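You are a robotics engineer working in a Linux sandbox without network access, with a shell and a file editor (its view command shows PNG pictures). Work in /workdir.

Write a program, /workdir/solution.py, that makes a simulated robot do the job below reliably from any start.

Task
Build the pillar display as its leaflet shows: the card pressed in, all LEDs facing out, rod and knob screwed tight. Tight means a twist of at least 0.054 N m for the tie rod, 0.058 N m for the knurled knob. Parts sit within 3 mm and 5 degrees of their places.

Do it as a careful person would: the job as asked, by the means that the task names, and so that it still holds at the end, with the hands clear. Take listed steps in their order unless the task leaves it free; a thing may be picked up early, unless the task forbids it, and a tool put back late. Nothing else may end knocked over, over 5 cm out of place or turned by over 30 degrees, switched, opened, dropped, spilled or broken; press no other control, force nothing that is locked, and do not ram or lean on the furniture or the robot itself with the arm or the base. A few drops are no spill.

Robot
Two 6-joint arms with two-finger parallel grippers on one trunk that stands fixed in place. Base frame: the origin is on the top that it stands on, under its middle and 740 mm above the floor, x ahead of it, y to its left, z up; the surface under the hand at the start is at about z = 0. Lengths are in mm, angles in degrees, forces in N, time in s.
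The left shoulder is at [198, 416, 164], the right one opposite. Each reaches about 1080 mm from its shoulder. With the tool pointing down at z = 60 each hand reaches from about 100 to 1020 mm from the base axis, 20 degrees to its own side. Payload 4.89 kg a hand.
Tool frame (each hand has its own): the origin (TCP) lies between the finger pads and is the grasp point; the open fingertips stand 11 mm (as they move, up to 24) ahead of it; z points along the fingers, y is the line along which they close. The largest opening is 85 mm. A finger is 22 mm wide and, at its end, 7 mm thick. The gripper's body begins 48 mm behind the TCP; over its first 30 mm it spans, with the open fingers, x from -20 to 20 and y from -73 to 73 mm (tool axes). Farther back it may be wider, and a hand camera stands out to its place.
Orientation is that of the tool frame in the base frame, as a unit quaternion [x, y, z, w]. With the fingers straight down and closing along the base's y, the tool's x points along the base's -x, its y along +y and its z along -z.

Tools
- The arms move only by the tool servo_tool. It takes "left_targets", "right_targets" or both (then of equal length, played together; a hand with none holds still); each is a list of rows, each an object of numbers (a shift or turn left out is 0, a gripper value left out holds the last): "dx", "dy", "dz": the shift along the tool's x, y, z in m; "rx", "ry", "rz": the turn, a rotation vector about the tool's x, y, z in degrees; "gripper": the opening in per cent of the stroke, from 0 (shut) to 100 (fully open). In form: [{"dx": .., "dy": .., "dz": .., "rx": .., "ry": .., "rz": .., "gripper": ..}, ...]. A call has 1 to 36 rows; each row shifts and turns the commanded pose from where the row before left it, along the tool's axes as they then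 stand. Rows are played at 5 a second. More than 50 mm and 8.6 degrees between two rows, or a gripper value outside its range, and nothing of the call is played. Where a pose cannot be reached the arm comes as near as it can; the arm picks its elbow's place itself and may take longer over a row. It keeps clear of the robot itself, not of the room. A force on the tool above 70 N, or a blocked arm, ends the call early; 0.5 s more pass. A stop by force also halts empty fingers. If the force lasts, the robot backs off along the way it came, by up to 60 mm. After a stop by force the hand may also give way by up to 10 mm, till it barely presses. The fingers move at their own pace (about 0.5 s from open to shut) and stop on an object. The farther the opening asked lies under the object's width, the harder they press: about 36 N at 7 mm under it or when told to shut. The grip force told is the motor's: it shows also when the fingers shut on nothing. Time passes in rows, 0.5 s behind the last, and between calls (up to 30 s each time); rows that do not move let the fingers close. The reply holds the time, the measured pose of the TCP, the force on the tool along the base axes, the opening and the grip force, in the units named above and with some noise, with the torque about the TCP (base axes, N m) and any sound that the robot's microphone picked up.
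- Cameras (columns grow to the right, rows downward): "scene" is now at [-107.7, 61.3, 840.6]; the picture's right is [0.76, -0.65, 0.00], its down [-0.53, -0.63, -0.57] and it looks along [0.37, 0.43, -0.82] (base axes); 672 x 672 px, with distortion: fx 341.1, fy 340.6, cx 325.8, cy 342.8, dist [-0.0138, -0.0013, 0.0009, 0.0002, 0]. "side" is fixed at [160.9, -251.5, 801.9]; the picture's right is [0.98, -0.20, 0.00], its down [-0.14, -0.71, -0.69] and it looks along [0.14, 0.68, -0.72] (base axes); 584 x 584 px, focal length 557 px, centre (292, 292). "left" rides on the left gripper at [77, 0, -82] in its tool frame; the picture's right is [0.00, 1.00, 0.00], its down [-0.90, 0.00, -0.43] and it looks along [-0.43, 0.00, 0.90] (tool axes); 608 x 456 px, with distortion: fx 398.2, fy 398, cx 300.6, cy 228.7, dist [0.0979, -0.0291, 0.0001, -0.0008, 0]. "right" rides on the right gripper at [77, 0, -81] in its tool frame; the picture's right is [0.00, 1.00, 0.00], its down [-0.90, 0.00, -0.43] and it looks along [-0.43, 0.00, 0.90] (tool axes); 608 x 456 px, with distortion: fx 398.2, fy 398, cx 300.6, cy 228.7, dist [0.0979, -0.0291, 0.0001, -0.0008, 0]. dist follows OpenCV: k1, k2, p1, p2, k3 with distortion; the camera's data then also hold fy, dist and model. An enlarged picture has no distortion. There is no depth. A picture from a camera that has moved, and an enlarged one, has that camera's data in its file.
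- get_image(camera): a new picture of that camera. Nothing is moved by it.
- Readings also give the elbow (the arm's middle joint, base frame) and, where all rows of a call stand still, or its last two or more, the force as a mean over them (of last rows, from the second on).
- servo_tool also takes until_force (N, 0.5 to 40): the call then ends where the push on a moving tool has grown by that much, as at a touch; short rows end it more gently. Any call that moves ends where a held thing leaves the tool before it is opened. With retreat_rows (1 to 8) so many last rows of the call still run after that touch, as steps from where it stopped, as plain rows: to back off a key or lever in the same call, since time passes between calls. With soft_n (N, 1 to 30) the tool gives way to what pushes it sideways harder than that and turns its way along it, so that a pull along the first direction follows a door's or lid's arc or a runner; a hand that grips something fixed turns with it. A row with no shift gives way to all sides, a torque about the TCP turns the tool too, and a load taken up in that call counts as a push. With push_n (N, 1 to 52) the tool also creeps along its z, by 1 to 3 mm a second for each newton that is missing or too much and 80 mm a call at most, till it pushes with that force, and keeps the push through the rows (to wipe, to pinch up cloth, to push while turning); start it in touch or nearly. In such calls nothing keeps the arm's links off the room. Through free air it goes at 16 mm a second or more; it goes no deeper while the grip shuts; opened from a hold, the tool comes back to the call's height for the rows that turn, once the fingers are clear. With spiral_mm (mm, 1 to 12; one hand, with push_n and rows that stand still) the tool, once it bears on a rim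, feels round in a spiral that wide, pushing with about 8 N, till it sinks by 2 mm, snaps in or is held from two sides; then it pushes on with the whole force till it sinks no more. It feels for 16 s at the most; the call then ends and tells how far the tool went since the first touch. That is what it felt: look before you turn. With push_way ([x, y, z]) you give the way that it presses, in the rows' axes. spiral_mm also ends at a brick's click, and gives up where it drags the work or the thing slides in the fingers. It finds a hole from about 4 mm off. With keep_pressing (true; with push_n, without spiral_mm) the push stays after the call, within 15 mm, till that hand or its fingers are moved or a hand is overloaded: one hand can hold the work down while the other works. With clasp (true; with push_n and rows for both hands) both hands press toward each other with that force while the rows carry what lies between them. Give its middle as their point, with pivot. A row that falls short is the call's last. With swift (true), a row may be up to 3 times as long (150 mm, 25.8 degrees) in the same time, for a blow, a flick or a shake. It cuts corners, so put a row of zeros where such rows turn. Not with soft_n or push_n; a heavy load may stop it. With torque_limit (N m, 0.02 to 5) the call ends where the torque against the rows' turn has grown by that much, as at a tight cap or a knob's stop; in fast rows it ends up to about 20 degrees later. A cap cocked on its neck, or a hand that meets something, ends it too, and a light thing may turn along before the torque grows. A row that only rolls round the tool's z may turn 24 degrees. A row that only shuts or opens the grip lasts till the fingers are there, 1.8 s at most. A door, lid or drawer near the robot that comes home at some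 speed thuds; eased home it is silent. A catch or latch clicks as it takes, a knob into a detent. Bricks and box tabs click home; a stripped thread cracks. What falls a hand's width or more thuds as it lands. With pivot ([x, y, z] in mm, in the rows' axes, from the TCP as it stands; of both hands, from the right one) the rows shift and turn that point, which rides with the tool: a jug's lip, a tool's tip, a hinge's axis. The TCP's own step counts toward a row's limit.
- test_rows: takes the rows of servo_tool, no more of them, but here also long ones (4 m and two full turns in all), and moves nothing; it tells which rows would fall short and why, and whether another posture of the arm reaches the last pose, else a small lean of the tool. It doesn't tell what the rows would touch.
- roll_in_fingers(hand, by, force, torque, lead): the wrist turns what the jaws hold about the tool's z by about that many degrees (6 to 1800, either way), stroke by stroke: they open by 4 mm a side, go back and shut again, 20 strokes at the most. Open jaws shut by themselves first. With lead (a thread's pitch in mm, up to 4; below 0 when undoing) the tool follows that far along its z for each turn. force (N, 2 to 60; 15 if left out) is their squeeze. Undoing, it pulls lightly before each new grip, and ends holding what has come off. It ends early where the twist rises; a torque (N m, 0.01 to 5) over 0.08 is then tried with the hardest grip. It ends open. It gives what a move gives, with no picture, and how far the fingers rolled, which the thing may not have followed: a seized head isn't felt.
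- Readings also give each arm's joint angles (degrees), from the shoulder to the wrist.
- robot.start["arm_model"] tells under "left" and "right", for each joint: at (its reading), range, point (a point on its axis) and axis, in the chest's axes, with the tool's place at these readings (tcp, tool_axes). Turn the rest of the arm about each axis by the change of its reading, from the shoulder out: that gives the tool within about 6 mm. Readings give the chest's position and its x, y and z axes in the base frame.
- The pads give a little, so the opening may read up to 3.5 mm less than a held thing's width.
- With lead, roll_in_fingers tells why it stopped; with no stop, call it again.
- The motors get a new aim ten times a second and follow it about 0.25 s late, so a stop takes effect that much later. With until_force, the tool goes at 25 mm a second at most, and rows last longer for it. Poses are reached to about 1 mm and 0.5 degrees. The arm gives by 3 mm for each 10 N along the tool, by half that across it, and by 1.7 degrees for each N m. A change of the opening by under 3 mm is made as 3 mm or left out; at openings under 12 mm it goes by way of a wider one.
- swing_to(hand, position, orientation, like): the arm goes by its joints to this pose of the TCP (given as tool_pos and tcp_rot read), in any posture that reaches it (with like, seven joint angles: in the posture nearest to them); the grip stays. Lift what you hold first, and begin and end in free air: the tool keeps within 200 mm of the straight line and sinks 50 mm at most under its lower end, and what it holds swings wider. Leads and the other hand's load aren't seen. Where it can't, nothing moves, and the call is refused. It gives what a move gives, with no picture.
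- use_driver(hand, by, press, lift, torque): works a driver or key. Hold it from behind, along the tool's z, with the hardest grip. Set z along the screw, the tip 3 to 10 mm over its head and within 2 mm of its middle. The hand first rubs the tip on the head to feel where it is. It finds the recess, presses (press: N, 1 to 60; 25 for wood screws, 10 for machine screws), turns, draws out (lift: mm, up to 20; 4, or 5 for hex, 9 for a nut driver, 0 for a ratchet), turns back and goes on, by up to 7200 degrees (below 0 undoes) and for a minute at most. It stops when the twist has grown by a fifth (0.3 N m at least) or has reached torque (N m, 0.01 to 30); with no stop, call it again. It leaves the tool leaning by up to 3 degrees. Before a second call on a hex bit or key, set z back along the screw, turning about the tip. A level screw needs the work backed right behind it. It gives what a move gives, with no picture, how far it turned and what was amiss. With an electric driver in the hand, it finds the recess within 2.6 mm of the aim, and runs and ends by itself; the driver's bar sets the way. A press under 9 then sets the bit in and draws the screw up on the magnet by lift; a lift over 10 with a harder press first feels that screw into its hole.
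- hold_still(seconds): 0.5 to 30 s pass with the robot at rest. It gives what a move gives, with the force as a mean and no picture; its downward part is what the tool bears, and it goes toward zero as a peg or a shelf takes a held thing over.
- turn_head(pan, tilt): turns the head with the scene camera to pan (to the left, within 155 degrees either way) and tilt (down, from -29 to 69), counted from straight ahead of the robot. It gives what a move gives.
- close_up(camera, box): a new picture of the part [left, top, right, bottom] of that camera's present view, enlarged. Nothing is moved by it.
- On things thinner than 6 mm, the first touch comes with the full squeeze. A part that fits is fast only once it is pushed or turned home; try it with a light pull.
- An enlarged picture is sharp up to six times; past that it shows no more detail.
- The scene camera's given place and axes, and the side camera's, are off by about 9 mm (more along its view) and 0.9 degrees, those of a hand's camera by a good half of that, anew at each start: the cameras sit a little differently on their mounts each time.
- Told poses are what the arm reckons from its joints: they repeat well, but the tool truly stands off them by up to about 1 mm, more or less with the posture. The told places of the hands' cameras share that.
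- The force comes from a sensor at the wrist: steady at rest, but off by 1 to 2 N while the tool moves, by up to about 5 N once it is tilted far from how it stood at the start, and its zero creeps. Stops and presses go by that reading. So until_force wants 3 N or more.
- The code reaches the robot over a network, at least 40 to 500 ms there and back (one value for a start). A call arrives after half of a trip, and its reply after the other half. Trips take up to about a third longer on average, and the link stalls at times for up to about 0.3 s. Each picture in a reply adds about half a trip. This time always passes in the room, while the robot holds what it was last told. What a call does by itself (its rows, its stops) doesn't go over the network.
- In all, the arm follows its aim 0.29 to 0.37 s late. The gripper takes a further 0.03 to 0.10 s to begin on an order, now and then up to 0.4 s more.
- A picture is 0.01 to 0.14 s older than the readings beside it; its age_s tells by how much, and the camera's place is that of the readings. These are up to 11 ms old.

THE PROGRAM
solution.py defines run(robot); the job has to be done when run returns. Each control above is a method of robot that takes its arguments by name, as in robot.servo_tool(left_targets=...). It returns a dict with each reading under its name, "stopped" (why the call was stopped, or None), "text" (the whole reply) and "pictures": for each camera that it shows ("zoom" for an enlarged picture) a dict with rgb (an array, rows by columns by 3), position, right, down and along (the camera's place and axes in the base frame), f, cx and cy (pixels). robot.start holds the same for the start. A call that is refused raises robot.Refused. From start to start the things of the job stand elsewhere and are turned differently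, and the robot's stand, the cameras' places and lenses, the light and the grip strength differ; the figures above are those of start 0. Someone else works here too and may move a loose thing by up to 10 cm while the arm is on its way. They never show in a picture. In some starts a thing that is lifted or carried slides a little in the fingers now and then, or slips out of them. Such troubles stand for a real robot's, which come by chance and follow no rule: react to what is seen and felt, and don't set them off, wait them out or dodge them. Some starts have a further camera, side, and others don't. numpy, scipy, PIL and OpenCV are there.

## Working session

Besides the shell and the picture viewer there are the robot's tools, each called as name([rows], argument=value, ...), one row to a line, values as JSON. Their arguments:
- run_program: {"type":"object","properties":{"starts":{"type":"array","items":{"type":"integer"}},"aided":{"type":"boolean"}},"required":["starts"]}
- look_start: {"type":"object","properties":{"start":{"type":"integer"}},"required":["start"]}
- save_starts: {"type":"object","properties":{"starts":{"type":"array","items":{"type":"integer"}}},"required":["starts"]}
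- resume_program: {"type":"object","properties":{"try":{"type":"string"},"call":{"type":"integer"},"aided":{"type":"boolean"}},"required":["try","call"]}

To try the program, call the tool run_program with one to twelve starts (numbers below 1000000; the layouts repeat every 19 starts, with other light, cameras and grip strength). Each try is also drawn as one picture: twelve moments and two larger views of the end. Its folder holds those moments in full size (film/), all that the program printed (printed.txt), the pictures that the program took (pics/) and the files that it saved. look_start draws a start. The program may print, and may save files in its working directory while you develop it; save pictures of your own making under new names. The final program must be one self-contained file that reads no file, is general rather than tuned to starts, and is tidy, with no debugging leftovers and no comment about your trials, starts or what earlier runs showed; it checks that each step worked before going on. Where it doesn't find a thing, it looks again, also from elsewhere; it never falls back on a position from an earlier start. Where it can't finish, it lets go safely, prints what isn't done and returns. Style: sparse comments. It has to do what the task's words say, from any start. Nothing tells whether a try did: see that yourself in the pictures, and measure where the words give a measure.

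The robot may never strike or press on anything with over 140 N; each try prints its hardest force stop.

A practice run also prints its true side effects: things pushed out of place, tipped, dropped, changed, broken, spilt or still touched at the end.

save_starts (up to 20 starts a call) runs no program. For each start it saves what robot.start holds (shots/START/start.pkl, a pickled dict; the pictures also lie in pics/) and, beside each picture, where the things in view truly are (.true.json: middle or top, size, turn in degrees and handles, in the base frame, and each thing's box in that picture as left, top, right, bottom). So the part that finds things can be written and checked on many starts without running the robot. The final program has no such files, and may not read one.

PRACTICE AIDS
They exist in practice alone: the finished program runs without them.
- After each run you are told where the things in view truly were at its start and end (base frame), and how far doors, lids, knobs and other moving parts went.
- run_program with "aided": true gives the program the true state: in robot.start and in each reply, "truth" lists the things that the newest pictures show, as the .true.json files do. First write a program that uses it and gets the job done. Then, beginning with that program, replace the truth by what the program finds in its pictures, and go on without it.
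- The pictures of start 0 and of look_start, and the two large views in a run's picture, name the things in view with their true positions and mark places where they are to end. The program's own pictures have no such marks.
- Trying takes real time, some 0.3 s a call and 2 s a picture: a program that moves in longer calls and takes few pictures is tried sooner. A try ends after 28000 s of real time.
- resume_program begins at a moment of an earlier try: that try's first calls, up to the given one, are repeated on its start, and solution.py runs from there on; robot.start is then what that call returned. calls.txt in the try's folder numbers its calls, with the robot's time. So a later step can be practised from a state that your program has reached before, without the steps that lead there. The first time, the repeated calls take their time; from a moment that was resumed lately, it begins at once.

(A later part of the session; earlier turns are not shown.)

View /tmp/a.png

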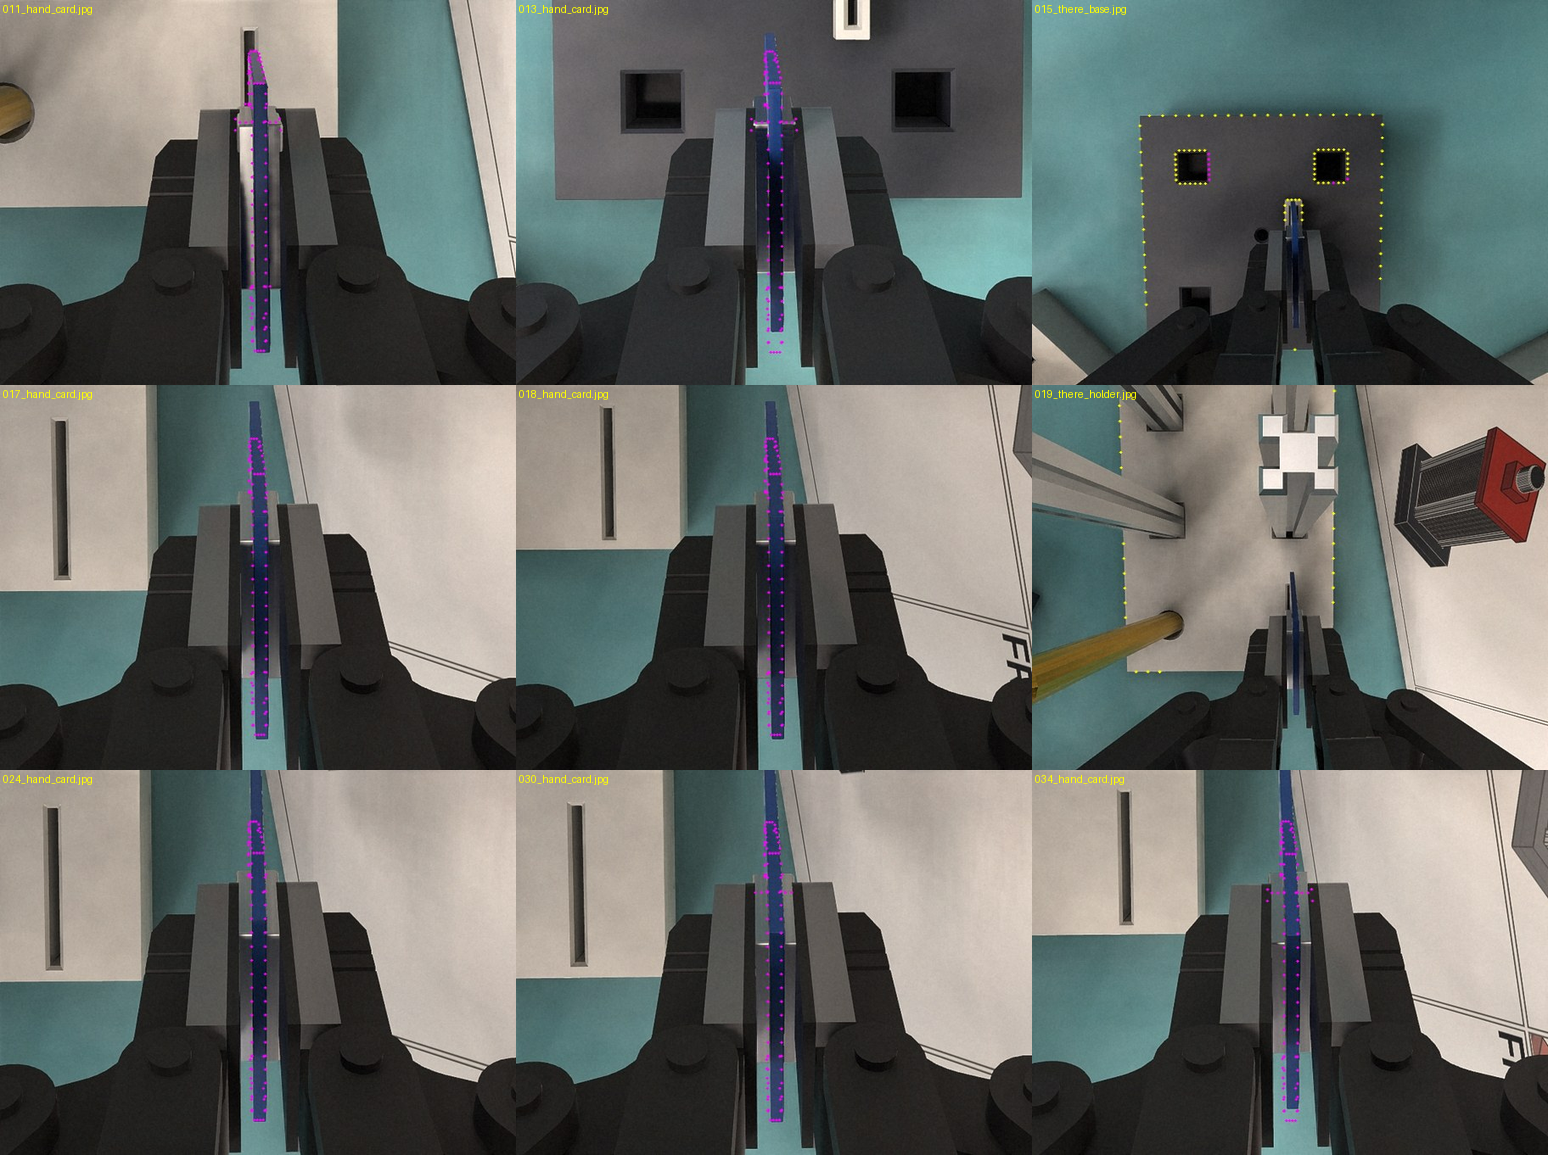

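```bash
cd /workdir; cat src/d_view.py | sed -n 1,215p; cat dev/hand6.py; cat dev/lib.py
```

```text
# ---------------------------------------------------------------- pictures

MOUNT = shift(76.85, 0, -81.6) @ turn(y=-25.4) @ turn(z=90)
HAND_FOCAL, HAND_CENTRE, HAND_SIZE = 398.0, np.array([300.6, 228.7]), np.array([608.0, 456.0])


class View:
    """An undistorted picture with the pose of its camera, and the boxes and balls of the robot that hide things."""

    def __init__(self, rgb, f, centre, told, arm=None, screens=(), balls=np.zeros((0, 4))):
        self.rgb, self.f, self.centre, self.told = np.asarray(rgb, np.uint8), f, np.array(centre), told
        self.arm, self.screens, self.balls = arm, list(screens), balls

    @property
    @lru_cache(8)
    def smooth(self):
        return cv2.GaussianBlur(np.float32(self.rgb), (0, 0), 0.8)

    @lru_cache(12)
    def tensor(self, blur):
        image = cv2.GaussianBlur(np.log(np.float32(self.rgb) + 15), (0, 0), blur)
        gx, gy = (cv2.Sobel(image, cv2.CV_32F, *d) * blur / 4 for d in ((1, 0), (0, 1)))
        return np.stack([(gx * gx).sum(2), 2 * (gx * gy).sum(2), (gy * gy).sum(2)], -1)

    @property
    def T(self):
        return self.told if self.arm is None else self.told @ self.arm.eye

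    def pixels(self, points):
        """The pixels of points given in the camera's frame."""
        return points[..., :2] / np.maximum(points[..., 2:], 1) * self.f + self.centre

    def project(self, points):
        return self.pixels(apply(inv(self.T), points))

    def rays(self, uv):
        return np.concatenate([(uv - self.centre) / self.f, np.ones_like(uv[..., :1])], -1) @ self.T[:3, :3].T

    def inside(self, uv, margin=3):
        return ((uv >= margin) & (uv < np.array(self.rgb.shape[1::-1]) - 1 - margin)).all(-1)

    def visible(self, points, screens):
        """Which points are in the picture and not hidden by the boxes."""
        eye, seen = self.T[:3, 3], self.inside(self.project(points), 5)
        rays, centres = (points - eye) / norm(points - eye)[:, None], self.balls[:, :3] - eye
        along = np.clip(rays @ centres.T, 0, norm(points - eye)[:, None])
        seen &= (norm(rays[:, None] * along[..., None] - centres) > self.balls[:, 3]).all(1)
        for T, boxes in screens + self.screens:
            p, e = apply(inv(T), points), apply(inv(T), eye)
            ray = (e - p) / norm(e - p)[:, None] + 1e-9
            a, b = ((boxes[:, None, 0] + 0.35 - p) / ray), ((boxes[:, None, 1] - 0.35 - p) / ray)
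            enter, leave = np.minimum(a, b).max(-1), np.maximum(a, b).min(-1)
            seen &= ~((enter < leave) & (leave > 0) & (enter < norm(e - p))).any(0)
        return seen

    def sample(self, image, uv):
        uv = np.asarray(uv, np.float32)
        grid = uv.reshape(len(uv), -1, 2)
        values = np.concatenate([cv2.remap(image, part[..., 0], part[..., 1], cv2.INTER_LINEAR)
                                 for part in np.array_split(grid, len(grid) // 30000 + 1)])
        return values.reshape(uv.shape[:-1] + image.shape[2:])

    def strength(self, uv, normals, blur):
        """How clearly an edge with these normals shows at the pixels, from 0 to 1."""
        xx, xy, yy = np.moveaxis(self.sample(self.tensor(round(4 * blur) / 4), uv), -1, 0)
        nx, ny = np.moveaxis(normals, -1, 0)
        across = np.sqrt(np.maximum(xx * nx * nx + xy * nx * ny + yy * ny * ny, 0))
        return across / (across + 2 * np.sqrt(np.maximum(xx + yy - across ** 2, 0)) + 0.08)

    def colour(self, points):
        return self.sample(self.smooth, self.project(points)) + 4


def edges_of(thing, eye):
    """A thing's edges in its own frame, with the outlines of its round pieces as seen from eye."""
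    edges = list(thing.shape.edges)
    e = apply(inv(thing.T), eye)
    bearing, distance = math.atan2(e[1], e[0]), max(math.hypot(e[0], e[1]), 1e-6)
    for r, foot, top in thing.shape.rounds:
        half = math.acos(min(r / distance, 1))
        for z in (foot, top):
            facing = (e[2] > top) if z == top else (e[2] < foot)
            span = math.pi if facing else half
            angles = bearing + np.linspace(-span, span, 13 if facing else 7)
            rim = np.c_[r * np.cos(angles), r * np.sin(angles), np.full(len(angles), z)]
            edges += list(np.stack([rim[:-1], rim[1:]], 1)) if span > 0.1 else []
        for a in (bearing - half, bearing + half) if half > 0.1 else ():
            edges.append([(r * math.cos(a), r * math.sin(a), z) for z in (foot, top)])
    return np.array(edges, float).reshape(-1, 2, 3)


class Match:
    """Lays the edges of some things, moved together about a frame, over those in a picture.

    With along, only the edges that run that way are used.
    """

    def __init__(self, view, things, frame, others=(), along=None):
        self.view, self.things, self.frame = view, things, frame
        self.x = np.zeros(6)
        points, tangents, owners = [], [], []
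        for k, thing in enumerate(things):
            edges = apply(thing.T, edges_of(thing, view.T[:3, 3]))
            lengths = norm(np.diff(view.project(edges), axis=1)[:, 0])
            for (a, b), length in zip(edges, lengths):
                count = min(int(1.1 * math.sqrt(max(length - 2, 0))), 30)
                points += [a + (b - a) * (i + 0.75) / (count + 0.5) for i in range(count)]
                tangents += [(b - a) / norm(b - a)] * count
                owners += [k] * count
        points, tangents = np.reshape(points, (-1, 3)), np.reshape(tangents, (-1, 3))
        screens = [(t.T, t.shape.screens) for t in things] + [(t.T, t.shape.boxes + [[-1.5], [1.5]]) for t in others]
        seen = view.visible(points, screens)
        if along is not None:
            seen &= np.abs(tangents @ along) > 0.7
        self.owners = np.array(owners, int)[seen]
        self.points = apply(inv(frame), points[seen])
        self.tangents = tangents[seen] @ frame[:3, :3]
        self.fits = np.zeros(len(self.points), bool)
        self.scale = view.f / np.median(norm(points - view.T[:3, 3])) if len(points) else 1.0

    @property
    def T(self):
        return self.frame @ twist(self.x)

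    @property
    def change(self):
        """The motion, in the base frame, that takes the things to where they were seen."""
        return self.T @ inv(self.frame)

    def pixels(self, x, points=None):
        return self.view.project(apply(self.frame @ twist(x), self.points if points is None else points))

    def normals(self):
        t = self.pixels(self.x, self.points + 0.1 * self.tangents) - self.pixels(self.x)
        return t[:, ::-1] * (-1, 1) / np.maximum(norm(t), 1e-9)[:, None]

    def search(self, reach, step=1.2):
        """Tries every twist within reach, on a grid that moves the edges by step at a time."""
        if len(self.points) < 5:
            return self
        grid, moves, uv = [], [], self.pixels(self.x)
        step = max(step * self.scale, 1.5)
        for axis in np.nonzero(reach)[0]:
            moves.append(self.pixels(self.x + np.eye(6)[axis]) - uv)
            count = min(math.ceil(reach[axis] * np.percentile(norm(moves[-1]), 80) / step), 14)
            grid.append(np.linspace(-reach[axis], reach[axis], 2 * count + 1))
        grid = np.array(list(itertools.product(*grid)))
        pick = slice(None, None, len(uv) // 250 + 1)
        tried = uv[pick] + np.einsum('ga,anj->gnj', grid, np.array(moves)[:, pick])
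        score = self.view.strength(tried, self.normals()[pick], step / 2).mean(1)
        score *= 1 - 0.04 * ((grid / np.abs(grid).max(0)) ** 2).sum(1)
        self.x[np.nonzero(reach)[0]] += grid[score.argmax()]
        return self

    def find_edges(self, reach):
        """For each point, the best edge across it within reach (pixels)."""
        uv, n = self.pixels(self.x), self.normals()
        across, along = np.arange(-math.ceil(reach) - 1.5, math.ceil(reach) + 1.6, 0.5), np.arange(-2, 3)
        grid = uv[:, None, None] + n[:, None, None] * across[:, None, None] \
            + (n[:, ::-1] * (1, -1))[:, None, None] * along[:, None]
        profile = self.view.sample(self.view.smooth, grid).mean(2)
        slope = norm(profile[:, 3:] - profile[:, :-3]) / 1.5
        across = (across[3:] + across[:-3])[1:-1] / 2
        middle = slope[:, 1:-1]
        peaks = (middle >= slope[:, :-2]) & (middle > slope[:, 2:]) & (middle > 1.8)
        score = peaks * middle * np.exp(-0.5 * (across / (0.7 * reach)) ** 2)
        k, rows = score.argmax(1), np.arange(len(uv))
        a, b, c = slope[rows, k], slope[rows, k + 1], slope[rows, k + 2]
        self.targets = uv + n * (across[k] + 0.25 * np.clip((a - c) / (a - 2 * b + c - 1e-9), -1, 1))[:, None]
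        self.across, self.found = n, (score.max(1) > 0) & self.view.inside(uv, 4)

    def errors(self, uv):
        return ((uv - self.targets) * self.across).sum(1)

    def refine(self, sigma, reaches=(1.8, 1.0, 0.6)):
        refine([self], sigma, reaches)
        return self

    def support(self, thing=None):
        """The share of the visible edge that the picture bears out."""
        fits = self.fits if thing is None else self.fits[self.owners == self.things.index(thing)]
        return fits.sum() / (len(fits) + 4)

    def weaker_support(self):
        """The same for the edges along x or those along y, whichever fit worse."""
        return min((self.fits[along].sum() + 3) / (along.sum() + 6) for along in np.abs(self.tangents.T[:2]) > 0.7)


def refine(matches, sigma, reaches=(1.8, 1.0, 0.6)):
    """Least squares over the twist that the matches share; sigma is how far each of its parts is thought to be off."""
    matches, sigma = [m for m in matches if len(m.points) >= 5], np.array(sigma, float)
    free = np.eye(6)[sigma > 0]
    for reach, least in zip(reaches, np.linspace(3, 1.5, len(reaches))):
        spans = [max(reach * m.scale, least) for m in matches]
        for m, span in zip(matches, spans):
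            m.find_edges(span)

        def residuals(v):
            e = np.concatenate([4 * m.errors(m.pixels(v @ free))[m.found] / span for m, span in zip(matches, spans)])
            return np.r_[np.sign(e) * np.sqrt(np.log1p(e ** 2) / 3), v / sigma[sigma > 0]]
        if matches and len(free):
            x = least_squares(residuals, free @ matches[0].x, method='lm').x @ free
            for m in matches:
                m.x = x.copy()
    for m in matches:
        m.fits = m.found & (np.abs(m.errors(m.pixels(m.x))) < max(0.8, m.things[0].shape.rough * m.scale))
import sys,re; sys.path.insert(0,'/workdir/dev')
from lib import *
WIDTH={'module':13.2,'post':14.7,'rod':12.1,'card':6.8,'knob':27.5}
BAD={('044_start100',n) for n in (60,61,97,98)}
def samples(kind,pats=('03[2-9]','04','05')):
    """(run, n, views, part, arm, true pose or middle)"""
    for pat in pats:
      for d in sorted(glob.glob(f'/workdir/runs/{pat}*')):
        run=d.split('/')[-1]
        if not glob.glob(d+'/log.txt'): continue
        L=[l for l in open(d+'/log.txt') if l.split()[1:3]==['hand',kind]]
        for i,l in enumerate(L):
            w=l.split(); n=int(w[-1][1:])
            B=[np.array([float(x) for x in b.split()]) for b in re.findall(r'\[([^\]]*)\]',l)]
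            try: v,th,ch,dd=shot(run+'/../'+run,n)
            except Exception as e: continue
            if not ch or not dd.get('extra') or 'opening' not in dd['extra']: continue
            part=ch[0]; arm=v.arm; arm.held=part; arm.opening=dd['extra']['opening']; arm.gripped=dd['extra']['gripped']
            views=[v]
            if w[3]=='2': views=[shot(run+'/../'+run,int(L[i-1].split()[-1][1:]))[0],v]
            if run<'035': part.attach(arm,part.T@inv(twist(B[0])))
            if run<'035': arm.gripped=WIDTH[kind]
            if run=='044_start100' and n in (63,100): continue
            T=part.T if (run,n) in BAD else part.T@twist(B[0])
            mid=part.shape.bounds.mean(0); true=apply(T,mid+(B[1] if 'TRUE [' in l else 0))
            yield run,n,views,part,arm,T,true,'TRUE [' in l
if __name__=='__main__':
    for kind in sys.argv[1].split(','):
        N=0;t0=time.time()
        for run,n,views,part,arm,T,true,aided in samples(kind,*([sys.argv[2].split(',')] if len(sys.argv)>2 else [])):
            got=hanging(views,part,arm); N+=1
            e=(true-apply(got,part.shape.bounds.mean(0)))@got[:3,:3]
            if max(abs(e[0]),abs(e[2]))>2.5: print(run,n,kind,aided,'got',untwist(inv(part.T)@got),'err',e,'logged',untwist(inv(part.T)@T)[[0,2,4]],flush=True)
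        print(kind,N,f'{(time.time()-t0)/max(N,1):.2f}s')
import sys,glob,pickle,time; sys.path.insert(0,'/workdir/dev')
exec(compile(''.join(open(p).read() for p in sorted(glob.glob('/workdir/src/*.py'))),'src','exec'))
from PIL import Image
Spy=lambda r:r
note=trace=errs=truth=lambda *a,**k:None
from mont import mont
np.set_printoptions(precision=2,suppress=True,linewidth=170)
def view(d,eye=None):
    v=View.__new__(View); v.rgb=d['rgb'].astype(np.float32); v.f=d['f']; v.centre=d['centre']; v.told=d['told']; v.arm=None; v.screens=d.get('screens',[]); v.tag=d['tag']; v.d=d
    if d.get('tool') is not None:
        v.tool=d['tool']; v.arm=Arm('left',(60,420)); v.arm.eye=d.get('eye',np.eye(4)) if eye is None else eye
        if not v.screens: v.screens=[(v.tool,finger_boxes(85)+[[-2],[2]])]
    return v
def lines(v,E,img=None,col=(255,255,0),s=1,gain=1.3):
    im=cv2.resize(np.clip(v.rgb*gain,0,255).astype(np.uint8),None,fx=s,fy=s,interpolation=cv2.INTER_CUBIC) if img is None else img
    for a,b in np.clip((v.project(np.array(E,float).reshape(-1,3)).reshape(-1,2,2)+0.5)*s-0.5,-5000,5000):
        cv2.line(im,tuple((a*16).astype(int)),tuple((b*16).astype(int)),col,1,cv2.LINE_AA,4)
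    return im
def old(name,h='left'):
    p=pickle.load(open(f'/workdir/runs/{name}.pkl','rb')); st=p.get('state')
    a=Arm(h,(60,420)); a.eye=twist(np.load('/workdir/dev/he4.npy')) if h=='left' else np.eye(4)
    a.T=shift(*st[h+'_tool_pos']); a.T[:3,:3]=Rotation.from_quat(st[h+'_tcp_rot']).as_matrix(); a.opening=st[h+'_gripper_width']
    return View(p,a)
def draw(m,img=None,s=1,gain=1.5,T=None):
    v=m.view; im=cv2.resize(np.clip(v.rgb*gain,0,255).astype(np.uint8),None,fx=s,fy=s,interpolation=cv2.INTER_CUBIC) if img is None else img
    for p,f in zip((m.pixels(m.x)+0.5)*s-0.5,m.fits):
        cv2.circle(im,tuple((p*16).astype(int)),16,(255,255,0) if f else (255,0,255),-1,cv2.LINE_AA,4)
    return im
def shot(run,n):
    d=pickle.load(open(glob.glob(f'/workdir/runs/{run}*/dbg/{n:03d}_*.pkl')[0],'rb'))
    a=None
    if d['eye'] is not None: a=Arm('left',(60,420)); a.eye=d['eye']; a.T=d['told']@inv(MOUNT)
    v=View(d['rgb'],d['f'],d['centre'],d['told'],a,d['screens'],d['balls'])
    th=[Thing(k,T) for k,T,p in d['things']]
    for t,(k,T,p) in zip(th,d['things']):
        if p is not None: t.attach(a if p=='arm' else th[p],T)
    return v,th,[th[i] for i in d['chosen']],d
```

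```bash
cd /workdir; wc -l src/*.py; cat src/ee_stray.py
```

```text
   258 src/a_shapes.py
   233 src/b_arm.py
   329 src/c_plan.py
   208 src/d_view.py
   184 src/e_find.py
   384 src/ee_stray.py
   308 src/f_rig.py
   398 src/g_sight.py
   493 src/h_job.py
  2795 total


# ---------------------------------------------------------------- finding a part that has fallen

# Long edges by which a part is hooked onto a line in space.
GUIDES = {
    'card': [((20, 0, 7), (20, 0, 59)), ((-20, 0, 59), (20, 0, 59))],
    'rod': [((r, 0, 7), (r, 0, 123)) for r in (3, 7, 12)],
    'post': [((7.5, y, 2), (7.5, y, 139)) for y in (7.5, 2.1)],
    'module': [((x, y, z), (x, y, 120 - z)) for x, y, z in ((29.4, -6.5, 0), (33, 0, 1.3), (24.5, 6.5, 2))]
    + [((-29.4, -6.5, 120), (29.4, -6.5, 120)), ((-24.5, 6.5, 118), (24.5, 6.5, 118))],
    'cap': [((49.5, -49.5, z), (49.5, 49.5, z)) for z in (0, 12)],
}
# Colours on a part: where they are, and on which face along y (0 for any).
MARKS = {
    'card': [('blue', lattice((-16.5, 16.5), (0,), (14, 35, 55)), 0), ('blue', lattice((0,), (0,), (18, 27)), 0),
             ('brass', lattice((-8, 8), (0,), (3.5,)), 0), ('light', lattice((-7, 7), (0,), (43,)), 0)],
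    'rod': [('brass', lattice((0,), (0,), range(12, 120, 15)), 0),
            ('grey', lattice((0,), (0,), range(132, 155, 5)), 0)],
    'post': [],
    'module': [('green', lattice((-20, 0, 20), (6.5,), (6, 33, 60, 87, 114)), 1),
               ('grey', lattice((-24, 0, 24), (-6.5,), (6, 33, 60, 87, 114)), -1)],
    'cap': [('red', lattice((-42, 0, 42), (-42, 42), (6,)), 0)],
    'knob': [],
}
# The things that may show each colour.
WEARERS = {'grey': tuple(SHAPES), 'red': ('cap', 'rod'), 'blue': ('card',), 'green': ('module',),
           'brass': ('card', 'rod')}


def placed(poses, points):
    return np.einsum('nij,kj->nki', poses[:, :3, :3], points) + poses[:, None, :3, 3]


def segments(view):
    """The straight edges in a picture, each as the rays to its two ends."""
    r, g, b = np.log(np.float32(view.rgb) + 15).transpose(2, 0, 1)
    images = (33 * (r + g + b) - 290, 128 + 110 * (r - g), 128 + 110 * (b - g))
    found = [cv2.createLineSegmentDetector().detect(np.clip(image, 0, 255).astype(np.uint8))[0] for image in images]
    uv = np.concatenate([f.reshape(-1, 2, 2) for f in found if f is not None] or [np.zeros((0, 2, 2))])
    return view.rays(uv[norm(uv[:, 1] - uv[:, 0]) > 16])


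def frame_on(a, b):
    """A frame midway between two points, with z along them."""
    T, z = shift(*(a + b) / 2), unit(b - a)
    x = unit(np.cross(z, (0.13, 0.57, 0.81)))
    T[:3, :3] = np.c_[x, np.cross(z, x), z]
    return T


def hooked(kind, line):
    """Poses of a part that lay one of its long edges along the line."""
    rolls, poses = np.array([turn(z=a) for a in range(0, 360, 5 if kind in ('card', 'module', 'cap') else 20)]), []
    for guide in np.array(GUIDES[kind], float):
        spare = (norm(guide[1] - guide[0]) - norm(line[1] - line[0])) / 2
        for ends, along in itertools.product((line, line[::-1]), (0,) if spare < 3 else (-spare, spare)):
            poses += [frame_on(*ends) @ shift(z=along) @ rolls @ inv(frame_on(*guide))] if spare > -6 else []
    return np.concatenate(poses or [np.zeros((0, 4, 4))])


def covered(view, solids, margin=0.0):
    """The pixels that the boxes of some solids cover."""
    mask = np.zeros(view.rgb.shape[:2], np.uint8)
    for T, boxes in solids:
        for b in boxes + [[-margin], [margin]]:
            uv = np.clip(view.project(apply(T, lattice(*b.T))), -9000, 9000)
            cv2.fillConvexPoly(mask, cv2.convexHull(uv.astype(np.int32)), 1)
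    return mask > 0


def oddness(view, things, screens):
    """How far each pixel has a colour that neither the mat nor anything known in that direction has."""
    odd = sum(colours(view)[colour] * ~covered(view, [t.solid for t in things if t.kind in kinds], 3)
              for colour, kinds in WEARERS.items())
    rows, columns = (np.linspace(6, n - 8, n // 8) for n in odd.shape)
    rays, eye = view.rays(lattice(rows, columns, (0,))[:, 1::-1]), view.T[:3, 3]
    clear = view.visible(eye - rays * eye[2] / np.minimum(rays[:, 2:], -0.1), screens).reshape(len(rows), -1)
    return np.minimum(odd, 1) * cv2.resize(cv2.erode(np.float32(clear), np.ones((3, 3))), odd.shape[::-1])


def odd_dark(view, things):
    """How dark each pixel is, leaving out what is known to be dark."""
    dark = colours(view)['dark']
    known = np.zeros(dark.shape, bool)
    for thing in sorted(things, key=lambda t: t.corners()[:, 2].max()):
        known[covered(view, [(thing.T, thing.shape.bounds[None])])] = thing.kind in ('base', 'module', 'post')
    return dark * ~known


def without_leds(view, point):
    """The view with the bright dots of a module near the point wiped out."""
    size = 2 * round(0.9 * view.f / norm(view.T[:3, 3] - point)) + 1
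    rgb = cv2.morphologyEx(view.rgb, cv2.MORPH_OPEN, np.ones((size, size)))
    return View(rgb, view.f, view.centre, view.told, view.arm, view.screens, view.balls)


def hole_shows(views, T):
    """Above 0 if the knob's end at the origin of T shows the black of its thread, below 0 if it is seen to be plain."""
    points, total = apply(T, [(0, 0, 0)] + [a for a, _ in circle(7.5, 0)]), 0.0
    for view in views:
        facing = unit(view.T[:3, 3] - T[:3, 3]) @ -T[:3, 2]
        if facing > 0.1 and view.visible(points, []).all():
            middle, *ring = np.log(view.colour(points).mean(1))
            total += facing * np.clip(np.median(ring) - middle - 0.25, -0.25, 0.25)
    return total


def thread_shows(views, T, screens):
    """How plainly the long thread of the rod at pose T stands out from what is on both sides of it."""
    points, total = apply(T, lattice((0,), (0,), range(135, 155, 2))), 0.0
    for view in views:
        aside = 5.5 * unit(np.cross(T[:3, 2], points[0] - view.T[:3, 3]))
        middle, left, right = (np.log(view.colour(points + side * aside)) for side in (0, 1, -1))
        contrast = np.minimum(norm(middle - left), norm(middle - right))
        total += (np.minimum(contrast, 0.3) * view.visible(points, screens)).mean()
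    return total


class Hunt:
    """The search for a part round a place, in pictures from several sides."""

    def __init__(self, views, part, place, things, screens):
        self.part, self.kind, self.shape, self.place, self.things = part, part.kind, part.shape, place, things
        self.views = [without_leds(view, (*place, 10)) for view in views] if part.kind == 'module' else views
        self.odd = [odd_dark(v, things) if part.kind == 'knob' else oddness(v, things, screens) for v in self.views]
        self.screens = [(t.T, t.shape.screens) for t in things]

    def distances(self, points):
        return np.min([box_distances(points, *t.solid) for t in self.things], 0)

    def edge_strength(self, points, tangents, blur):
        """How clearly edges through the points show, on the whole, in the views that take them in."""
        total = count = 0
        for view in self.views:
            uv = view.project(points)
            normals = unit(view.project(points + tangents) - uv)[..., ::-1] * (-1, 1)
            total, count = total + view.strength(uv, normals, blur) * view.inside(uv), count + view.inside(uv)
        return (total / (count + 0.5)).mean(-1)

    def lines(self):
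        """Straight edges in space, each from a pair of pictures, that are short enough to be the part's."""
        rays, lines, longest = [segments(view) for view in self.views], [], np.ptp(self.shape.bounds, axis=0).max()
        for i, j in itertools.combinations(range(len(rays)), 2):
            a, b = self.views[i].T[:3, 3], self.views[j].T[:3, 3]
            planes = [unit(np.cross(rays[k][:, 0], rays[k][:, 1])) for k in (i, j)]
            p, q = np.nonzero(np.abs(planes[0] @ planes[1].T) < 0.98)
            ends = np.concatenate([
                eye + r * (((other - eye) @ n.T)[:, None] / (np.einsum('nkj,nj->nk', r, n) + 1e-12))[..., None]
                for eye, other, r, n in ((a, b, rays[i][p], planes[1][q]), (b, a, rays[j][q], planes[0][p]))], 1)
            along = np.einsum('nkj,nj->nk', ends, unit(ends[:, 1] - ends[:, 0]))
            shared = np.minimum(along[:, 1], along[:, 2:].max(1)) - np.maximum(along[:, 0], along[:, 2:].min(1))
            ends, length = np.take_along_axis(ends, along.argsort(1)[:, [0, 3], None], 1), np.ptp(along, axis=1)
            lines.append(ends[(shared > 0.5 * length) & (length > 25) & (length < longest + 8)
                              & (ends[..., 2].min(1) > -5) & (ends[..., 2].max(1) < 230)
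                              & (norm(ends.mean(1)[:, :2] - self.place) < 330)])
        return np.concatenate(lines)

    def odd_lines(self, count=50):
        """The clearest lines that belong to none of the things."""
        lines, chosen = self.lines(), []
        if not len(lines):
            return []
        points = lines[:, :1] + np.linspace(0.05, 0.95, 10)[:, None] * (lines[:, 1:] - lines[:, :1])
        score = self.edge_strength(points, unit(lines[:, 1:] - lines[:, :1]), 1.25)
        score *= np.sqrt(norm(lines[:, 1] - lines[:, 0])) * (self.distances(points) > 1.5).mean(1) ** 2
        for view, odd in zip(self.views, self.odd):
            own = np.max([colours(view)[mark[0]] for mark in MARKS[self.kind]] or [odd * 0 + 1], 0) * (0.6 + 0.4 * odd)
            uv, own = view.project(points), cv2.dilate(own, np.ones((7, 7)))
            score *= 0.5 + 0.5 * np.where(view.inside(uv), view.sample(own, uv), 0.6).mean(1)
        while len(chosen) < count and score.any():
            chosen.append(lines[score.argmax()])
            score[np.minimum(norm(lines - chosen[-1]).max(1), norm(lines - chosen[-1][::-1]).max(1)) < 4] = 0
        return chosen

    def knob_outline(self, poses, margin):
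        """For each pose, how well the knob's outline parts dark from what is not, from 0 to 1."""
        radius, half = 13.6, 8.5
        axis, middle = poses[:, None, :3, 2], placed(poses, [(0, 0, half)])
        angles, total, count = np.radians(np.arange(0, 360, 20)), 0, 0
        for view, dark in zip(self.views, self.odd):
            out = unit(np.cross(unit(middle - view.T[:3, 3]), np.c_[np.cos(angles), np.sin(angles)] @ view.T[:3, :2].T))
            along = (out * axis).sum(-1, keepdims=True)
            rim = middle + half * np.tanh(4 * along) * axis + radius * unit(out - along * axis)
            inner, outer, core = (view.sample(dark, view.project(points))
                                  for points in (rim - margin * out, rim + margin * out, (rim + middle) / 2))
            seen = view.visible(middle[:, 0], self.screens)
            total, count = total + seen * np.maximum(inner - outer, 0).mean(1) * core.mean(1), count + seen
        return total / (count + 0.5)

    def knob_poses(self, count=5):
        """Likely poses of the knob, standing or lying, on the table and on top of the things."""
        def poses_at(spots, yaws):
            ways = [np.eye(4)] + [flat(0, 0, a, 13.6) @ turn(y=90) @ shift(z=-8.5) for a in yaws]
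            poses = np.repeat(np.array(ways)[None], len(spots), 0)
            poses[..., :3, 3] += spots[:, None]
            return poses.reshape(-1, 4, 4)
        spots = lattice(*[np.arange(c - 300, c + 300, 4) for c in self.place], (0,))
        for thing in self.things:
            for low, high in thing.shape.boxes:
                over = (np.abs(apply(inv(thing.T), spots) - (low + high) / 2) < (high - low) / 2)[:, :2].all(1)
                spots = np.r_[spots, spots[over] * (1, 1, 0) * (spots[over, 2:] == 0) + (thing.T[2, 3] + high[2]) * UP]
        dark = sum(view.sample(odd, view.project(spots + 10 * UP)) for view, odd in zip(self.views, self.odd))
        spots, found = spots[dark > 1.3], []
        if len(spots):
            score = self.knob_outline(poses_at(spots, (0, 60, 120)), 3.5).reshape(len(spots), -1).max(1)
            while len(found) < count and score.any():
                spot = spots[score.argmax()]
                poses = poses_at(spot + lattice(range(-5, 6), range(-5, 6), (0,)), range(0, 180, 15))
                found.append(poses[self.knob_outline(poses, 1.5).argmax()])
                score[norm(spots - spot) < 12] = 0
        return found

    def colour_score(self, poses, screens=None):
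        """How far the part at each pose shows its colours where the screens don't hide it, from 0 to 1."""
        total, count = np.full(len(poses), 0.5 if MARKS[self.kind] else 1), np.ones(len(poses))
        for view, (colour, points, face) in itertools.product(self.views, MARKS[self.kind]):
            points = placed(poses, points)
            uv = view.project(points)
            facing = face * (unit(view.T[:3, 3] - poses[:, :3, 3]) * poses[:, :3, 1]).sum(1) >= 0.3 * abs(face)
            seen = view.inside(uv) & facing[:, None]
            if screens:
                seen &= view.visible(points.reshape(-1, 3), screens).reshape(seen.shape)
            total, count = total + (view.sample(colours(view)[colour], uv) * seen).sum(1), count + seen.sum(1)
        return total / count

    def outline_score(self, T):
        """How far the part's outline at a pose holds something odd and no mat, with nothing odd round it."""
        sums = np.zeros((2, 3))
        for view, odd in zip(self.views, self.odd):
            band = covered(view, [(T, self.shape.boxes)], 5) & ~covered(view, [(T, self.shape.boxes)], 1.5)
            found = [(mask.sum() + 20, odd[mask].sum(), colours(view)['mat'][mask].sum())
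                     for mask in (covered(view, [(T, self.shape.screens)]), band)]
            sums += np.array(found) * (norm(view.T[:3, 3] - T[:3, 3]) / view.f) ** 2
        (within, mat), (around, _) = sums[:, 1:] / sums[:, :1]
        mirrors = self.kind == 'post' or self.kind == 'module' and abs(T[2, 2]) > 0.95
        filled = 0.5 + 0.5 * ramp(within, 0.02, 0.1 if mirrors else 0.2)
        return filled * ((1 - around) * (1 if mirrors else 1 - mat)) ** 1.5

    def resting(self, poses):
        """Which poses are borne by the table or a thing, and sunk into neither."""
        low, high = self.shape.bounds
        good = placed(poses, np.concatenate([lattice(*b.T) for b in self.shape.screens]))[..., 2].min(1) > -5
        core = placed(poses[good], lattice((0,), (0,), np.linspace(0.3, 0.7, 3) * high[2]))
        skin = placed(poses[good], lattice(*np.linspace(low, high, 3).T))
        good[good] = (self.distances(core).max(1) > 0) & (np.minimum(self.distances(skin), skin[..., 2]).min(1) < 7)
        return good

    def likely_poses(self, count=24):
        """Poses that lay the part's edges along odd lines, the likeliest first."""
        poses = np.concatenate([hooked(self.kind, line) for line in self.odd_lines()] + [np.zeros((0, 4, 4))])
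        poses, chosen = poses[self.resting(poses)], []
        if not len(poses):
            return []
        score = self.colour_score(poses)
        poses, score = poses[score >= 0.6 * score.max()], score[score >= 0.6 * score.max()]
        edges = [(a, b, round(norm(b - a) / 14 + 0.3)) for a, b in self.shape.edges]
        spots = np.array([(a + (b - a) * (k + 0.5) / n, unit(b - a)) for a, b, n in edges for k in range(n)])
        if len(spots):
            score *= np.concatenate([
                self.edge_strength(placed(some, spots[:, 0]), placed(some, spots[:, 1]) - some[:, None, :3, 3], 1.5)
                for some in np.array_split(poses, len(poses) // 2000 + 1)])
        back = self.shape.bounds[1, 1] * (self.kind == 'module')
        marks = placed(poses, lattice((0,), (back,), (0, self.shape.height)))
        while len(chosen) < count and score.any():
            chosen.append(poses[score.argmax()])
            score[norm(marks - marks[score.argmax()]).max(1) < 6] = 0
        return chosen

    def fitted(self, T, sigma, stages):
        """Fits the part near pose T to all the views; gives how well it shows, from 0 to 1, and the pose."""
        ghost = Thing(self.kind, T)
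        for reaches in stages:
            middle = ghost.T @ shift(z=self.shape.height / 2)
            frame = middle if sigma[2] else shift(*middle[:3, 3])
            matches = [Match(view, [ghost], frame, self.things) for view in self.views]
            refine(matches, sigma, reaches)
            ghost.local = max(matches, key=lambda m: len(m.points)).change @ ghost.T
        T, support = ghost.T, sum(m.fits.sum() for m in matches) / (sum(len(m.fits) for m in matches) + 30)
        if self.kind == 'rod':
            T = max((T, T @ shift(z=130.1) @ turn(y=180)), key=lambda way: thread_shows(self.views, way, self.screens))
        if self.kind == 'knob':
            score = 0.85 * self.knob_outline(T[None], 1.5)[0] + 0.3 * support
            T = max((T, T @ end_for_end(ghost)), key=lambda way: hole_shows(self.views, way))
        else:
            score = support * (0.4 + 0.6 * self.colour_score(T[None], self.screens)[0]) * self.outline_score(T)
        return score * self.resting(T[None])[0], T

    def settle(self, T, rough=True):
        """The best fit near pose T; a part that seems to lie nearly flat on the table most likely lies quite flat."""
        stages = ((4, 3, 2), (1.8, 1.0, 0.6))
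        if self.kind == 'knob':
            return self.fitted(T, (1, 1, 1, 1, 1, 0), stages[1:])
        score, T = self.fitted(T, (4, 4, 4, 4, 4, 0 if self.shape.rounds else 8), stages[not rough:])
        laid = laid_flat(self.part, T)
        if misfit(Thing(self.kind, T), laid) < 6:
            flat_score, laid = self.fitted(laid, (3, 3, 0, 0, 0, 3), stages[not rough:])
            if flat_score > 0.8 * score:
                return max(score, flat_score), laid
        return score, T

    def candidates(self, seeds):
        """The poses in which the views may show the part, as (score, pose), the best first."""
        poses = list(seeds) + (self.knob_poses() if self.kind == 'knob' else self.likely_poses())
        return sorted(map(self.settle, poses), key=lambda f: -f[0])


def steps_explained(match, module, grid):
    """For each twist, how well the corners of a module seen edge-on account for the steps along its three layers."""
    view, score = match.view, 0
    rows = np.arange(3, len(view.rgb) - 3, 0.5)
    for (low, high), weight in zip(module.shape.boxes, (0.2, 0.1, 0.1)):
        def corners(depth, twists):
            points = lattice((low[0], high[0]), (low[1] + depth * (high - low)[1],), (high[2], low[2]))
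            return np.array([match.pixels(x + match.x, apply(inv(match.frame) @ module.T, points)) for x in twists])
        at = corners(0.5, np.r_[grid, np.zeros((1, 6))])[..., 1]
        first, last = at.min(1, keepdims=True), at.max(1, keepdims=True)
        shown = (at == first) | (at == last) | (True, False, True, False)
        lines = [corners(depth, [0])[0][shown[-1]] for depth in (0.3, 0.5, 0.7)]
        uv = np.array([np.c_[np.interp(rows, *line[line[:, 1].argsort()].T[::-1]), rows] for line in lines])
        colour = np.log(view.sample(view.smooth, uv).mean(0) + 15)
        step = np.pad(ramp(norm(colour[8:] - colour[:-8]), 0.1, 0.6), 4)
        near = np.interp(at, rows, cv2.dilate(step[None], np.ones((1, 21)))[0], 0, 0)
        plain = (rows > first) & (rows < last) & ((np.abs(rows - at[..., None]) > 12) | ~shown[..., None]).all(1)
        score += weight * ((near * shown).sum(1) - 1.3 * (plain * step).max(1))
    return score[:-1]


def pad_frame(arm):
    """An upright frame between the pads, with y along the line on which they close."""
    frame = arm.T @ shift(z=PAD)
    frame[:3, 0] = unit(np.cross(frame[:3, 1], UP))
    frame[:3, 2] = np.cross(frame[:3, 0], frame[:3, 1])
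    return frame


def hanging(views, part, arm):
    """The pose of a held part that best fits the pictures, if it may have slid down and swung between the pads."""
    before, frame = part.T, pad_frame(arm)
    tips = apply(arm.T, lattice((-11, 11), (0,), (fingertip(arm.opening),)))
    least, most = -5, part.corners()[:, 2].max() - tips[:, 2].min()
    if part.kind == 'rod':
        least, most = (most - 36, most) if arm.opening < 9 else (least, most - 33)
    firm, found = abs(arm.opening - arm.gripped) < 0.8, []
    tall = part.shape.height > 100 or part.kind == 'card' and arm.opening < 30  # else a swing does not show
    grid = np.array([(0, 0, z, 0, 0.4 * a, 0) for z in np.arange(-3, 3, 0.5) for a in range(-25 * tall, 25 * tall + 1)])
    for view in views:
        view.told = views[-1].told
    for anchor in np.arange(least, max(most, 1) + 2, 6.0):
        ghost = Thing(part.kind, raised(before, -anchor))
        matches = [m for m in (Match(view, [ghost], frame) for view in views) if len(m.points) >= 5]
        if firm and (part.kind != 'module' or anchor < 8):
            refine(matches, (0, 1, 0, 0.7, 0, 1), (1.2, 0.6))
        else:
            refine(matches, (0, 1, 0, 2, 0, 2), (2.5, 1.2, 0.6))
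        slide, swing = np.abs(anchor - grid[:, 2]), np.abs(grid[:, 4])
        score = firm * (0.03 * (slide < 1.1) * (swing < 0.7) - 0.002 * slide)
        score -= 0.02 * swing ** 2 / (2 + slide + arm.slid)
        for m in matches:
            strength = m.view.strength(np.array([m.pixels(x + m.x) for x in grid]), m.normals(), 1.25)
            crossing = np.abs(m.tangents[:, 1]) > 0.7
            fit = strength[:, crossing].sum(1) / (crossing.sum() + 3) + 0.7 * strength[:, ~crossing].mean(1)
            if part.kind == 'module' and arm.opening < 30:
                fit += steps_explained(m, ghost, grid)
            score += fit / len(matches)
        found += [(score.max(), frame @ twist(grid[score.argmax()]) @ inv(frame) @ ghost.T)] if matches else []
    ghost = Thing(part.kind, max(found, key=lambda f: f[0], default=(0, before))[1])
    matches = [Match(view, [ghost], frame, along=frame[:3, 1]) for view in views]
    refine(matches, (0.4 * tall, 0, 1, 0, 0.5 * tall, 0), (1.2, 0.6))
    return matches[-1].change @ ghost.T


def swung(view, part, arm):
    """The pose of the held cap, which may swing far between the pads."""
    frame, found = pad_frame(arm), []
    for slide, swing in itertools.product((0, 6, 12), sorted(range(-36, 37, 6), key=abs)):
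        ghost = Thing(part.kind, frame @ shift(z=-slide) @ turn(y=swing) @ inv(frame) @ part.T)
        for sigma, reaches in ((3, (4, 2.5, 1.2)), (0.5, (1.2, 0.6)))[not found:]:
            match = Match(view, [ghost], frame).refine((sigma, 1, sigma, 0.7, sigma, 1), reaches)
            ghost.local = match.change @ ghost.T
        found.append((match.support() + 0.17 * (not found), ghost.T))
        if found[-1][0] > 0.8:
            break
    return max(found, key=lambda f: f[0])[1]
```

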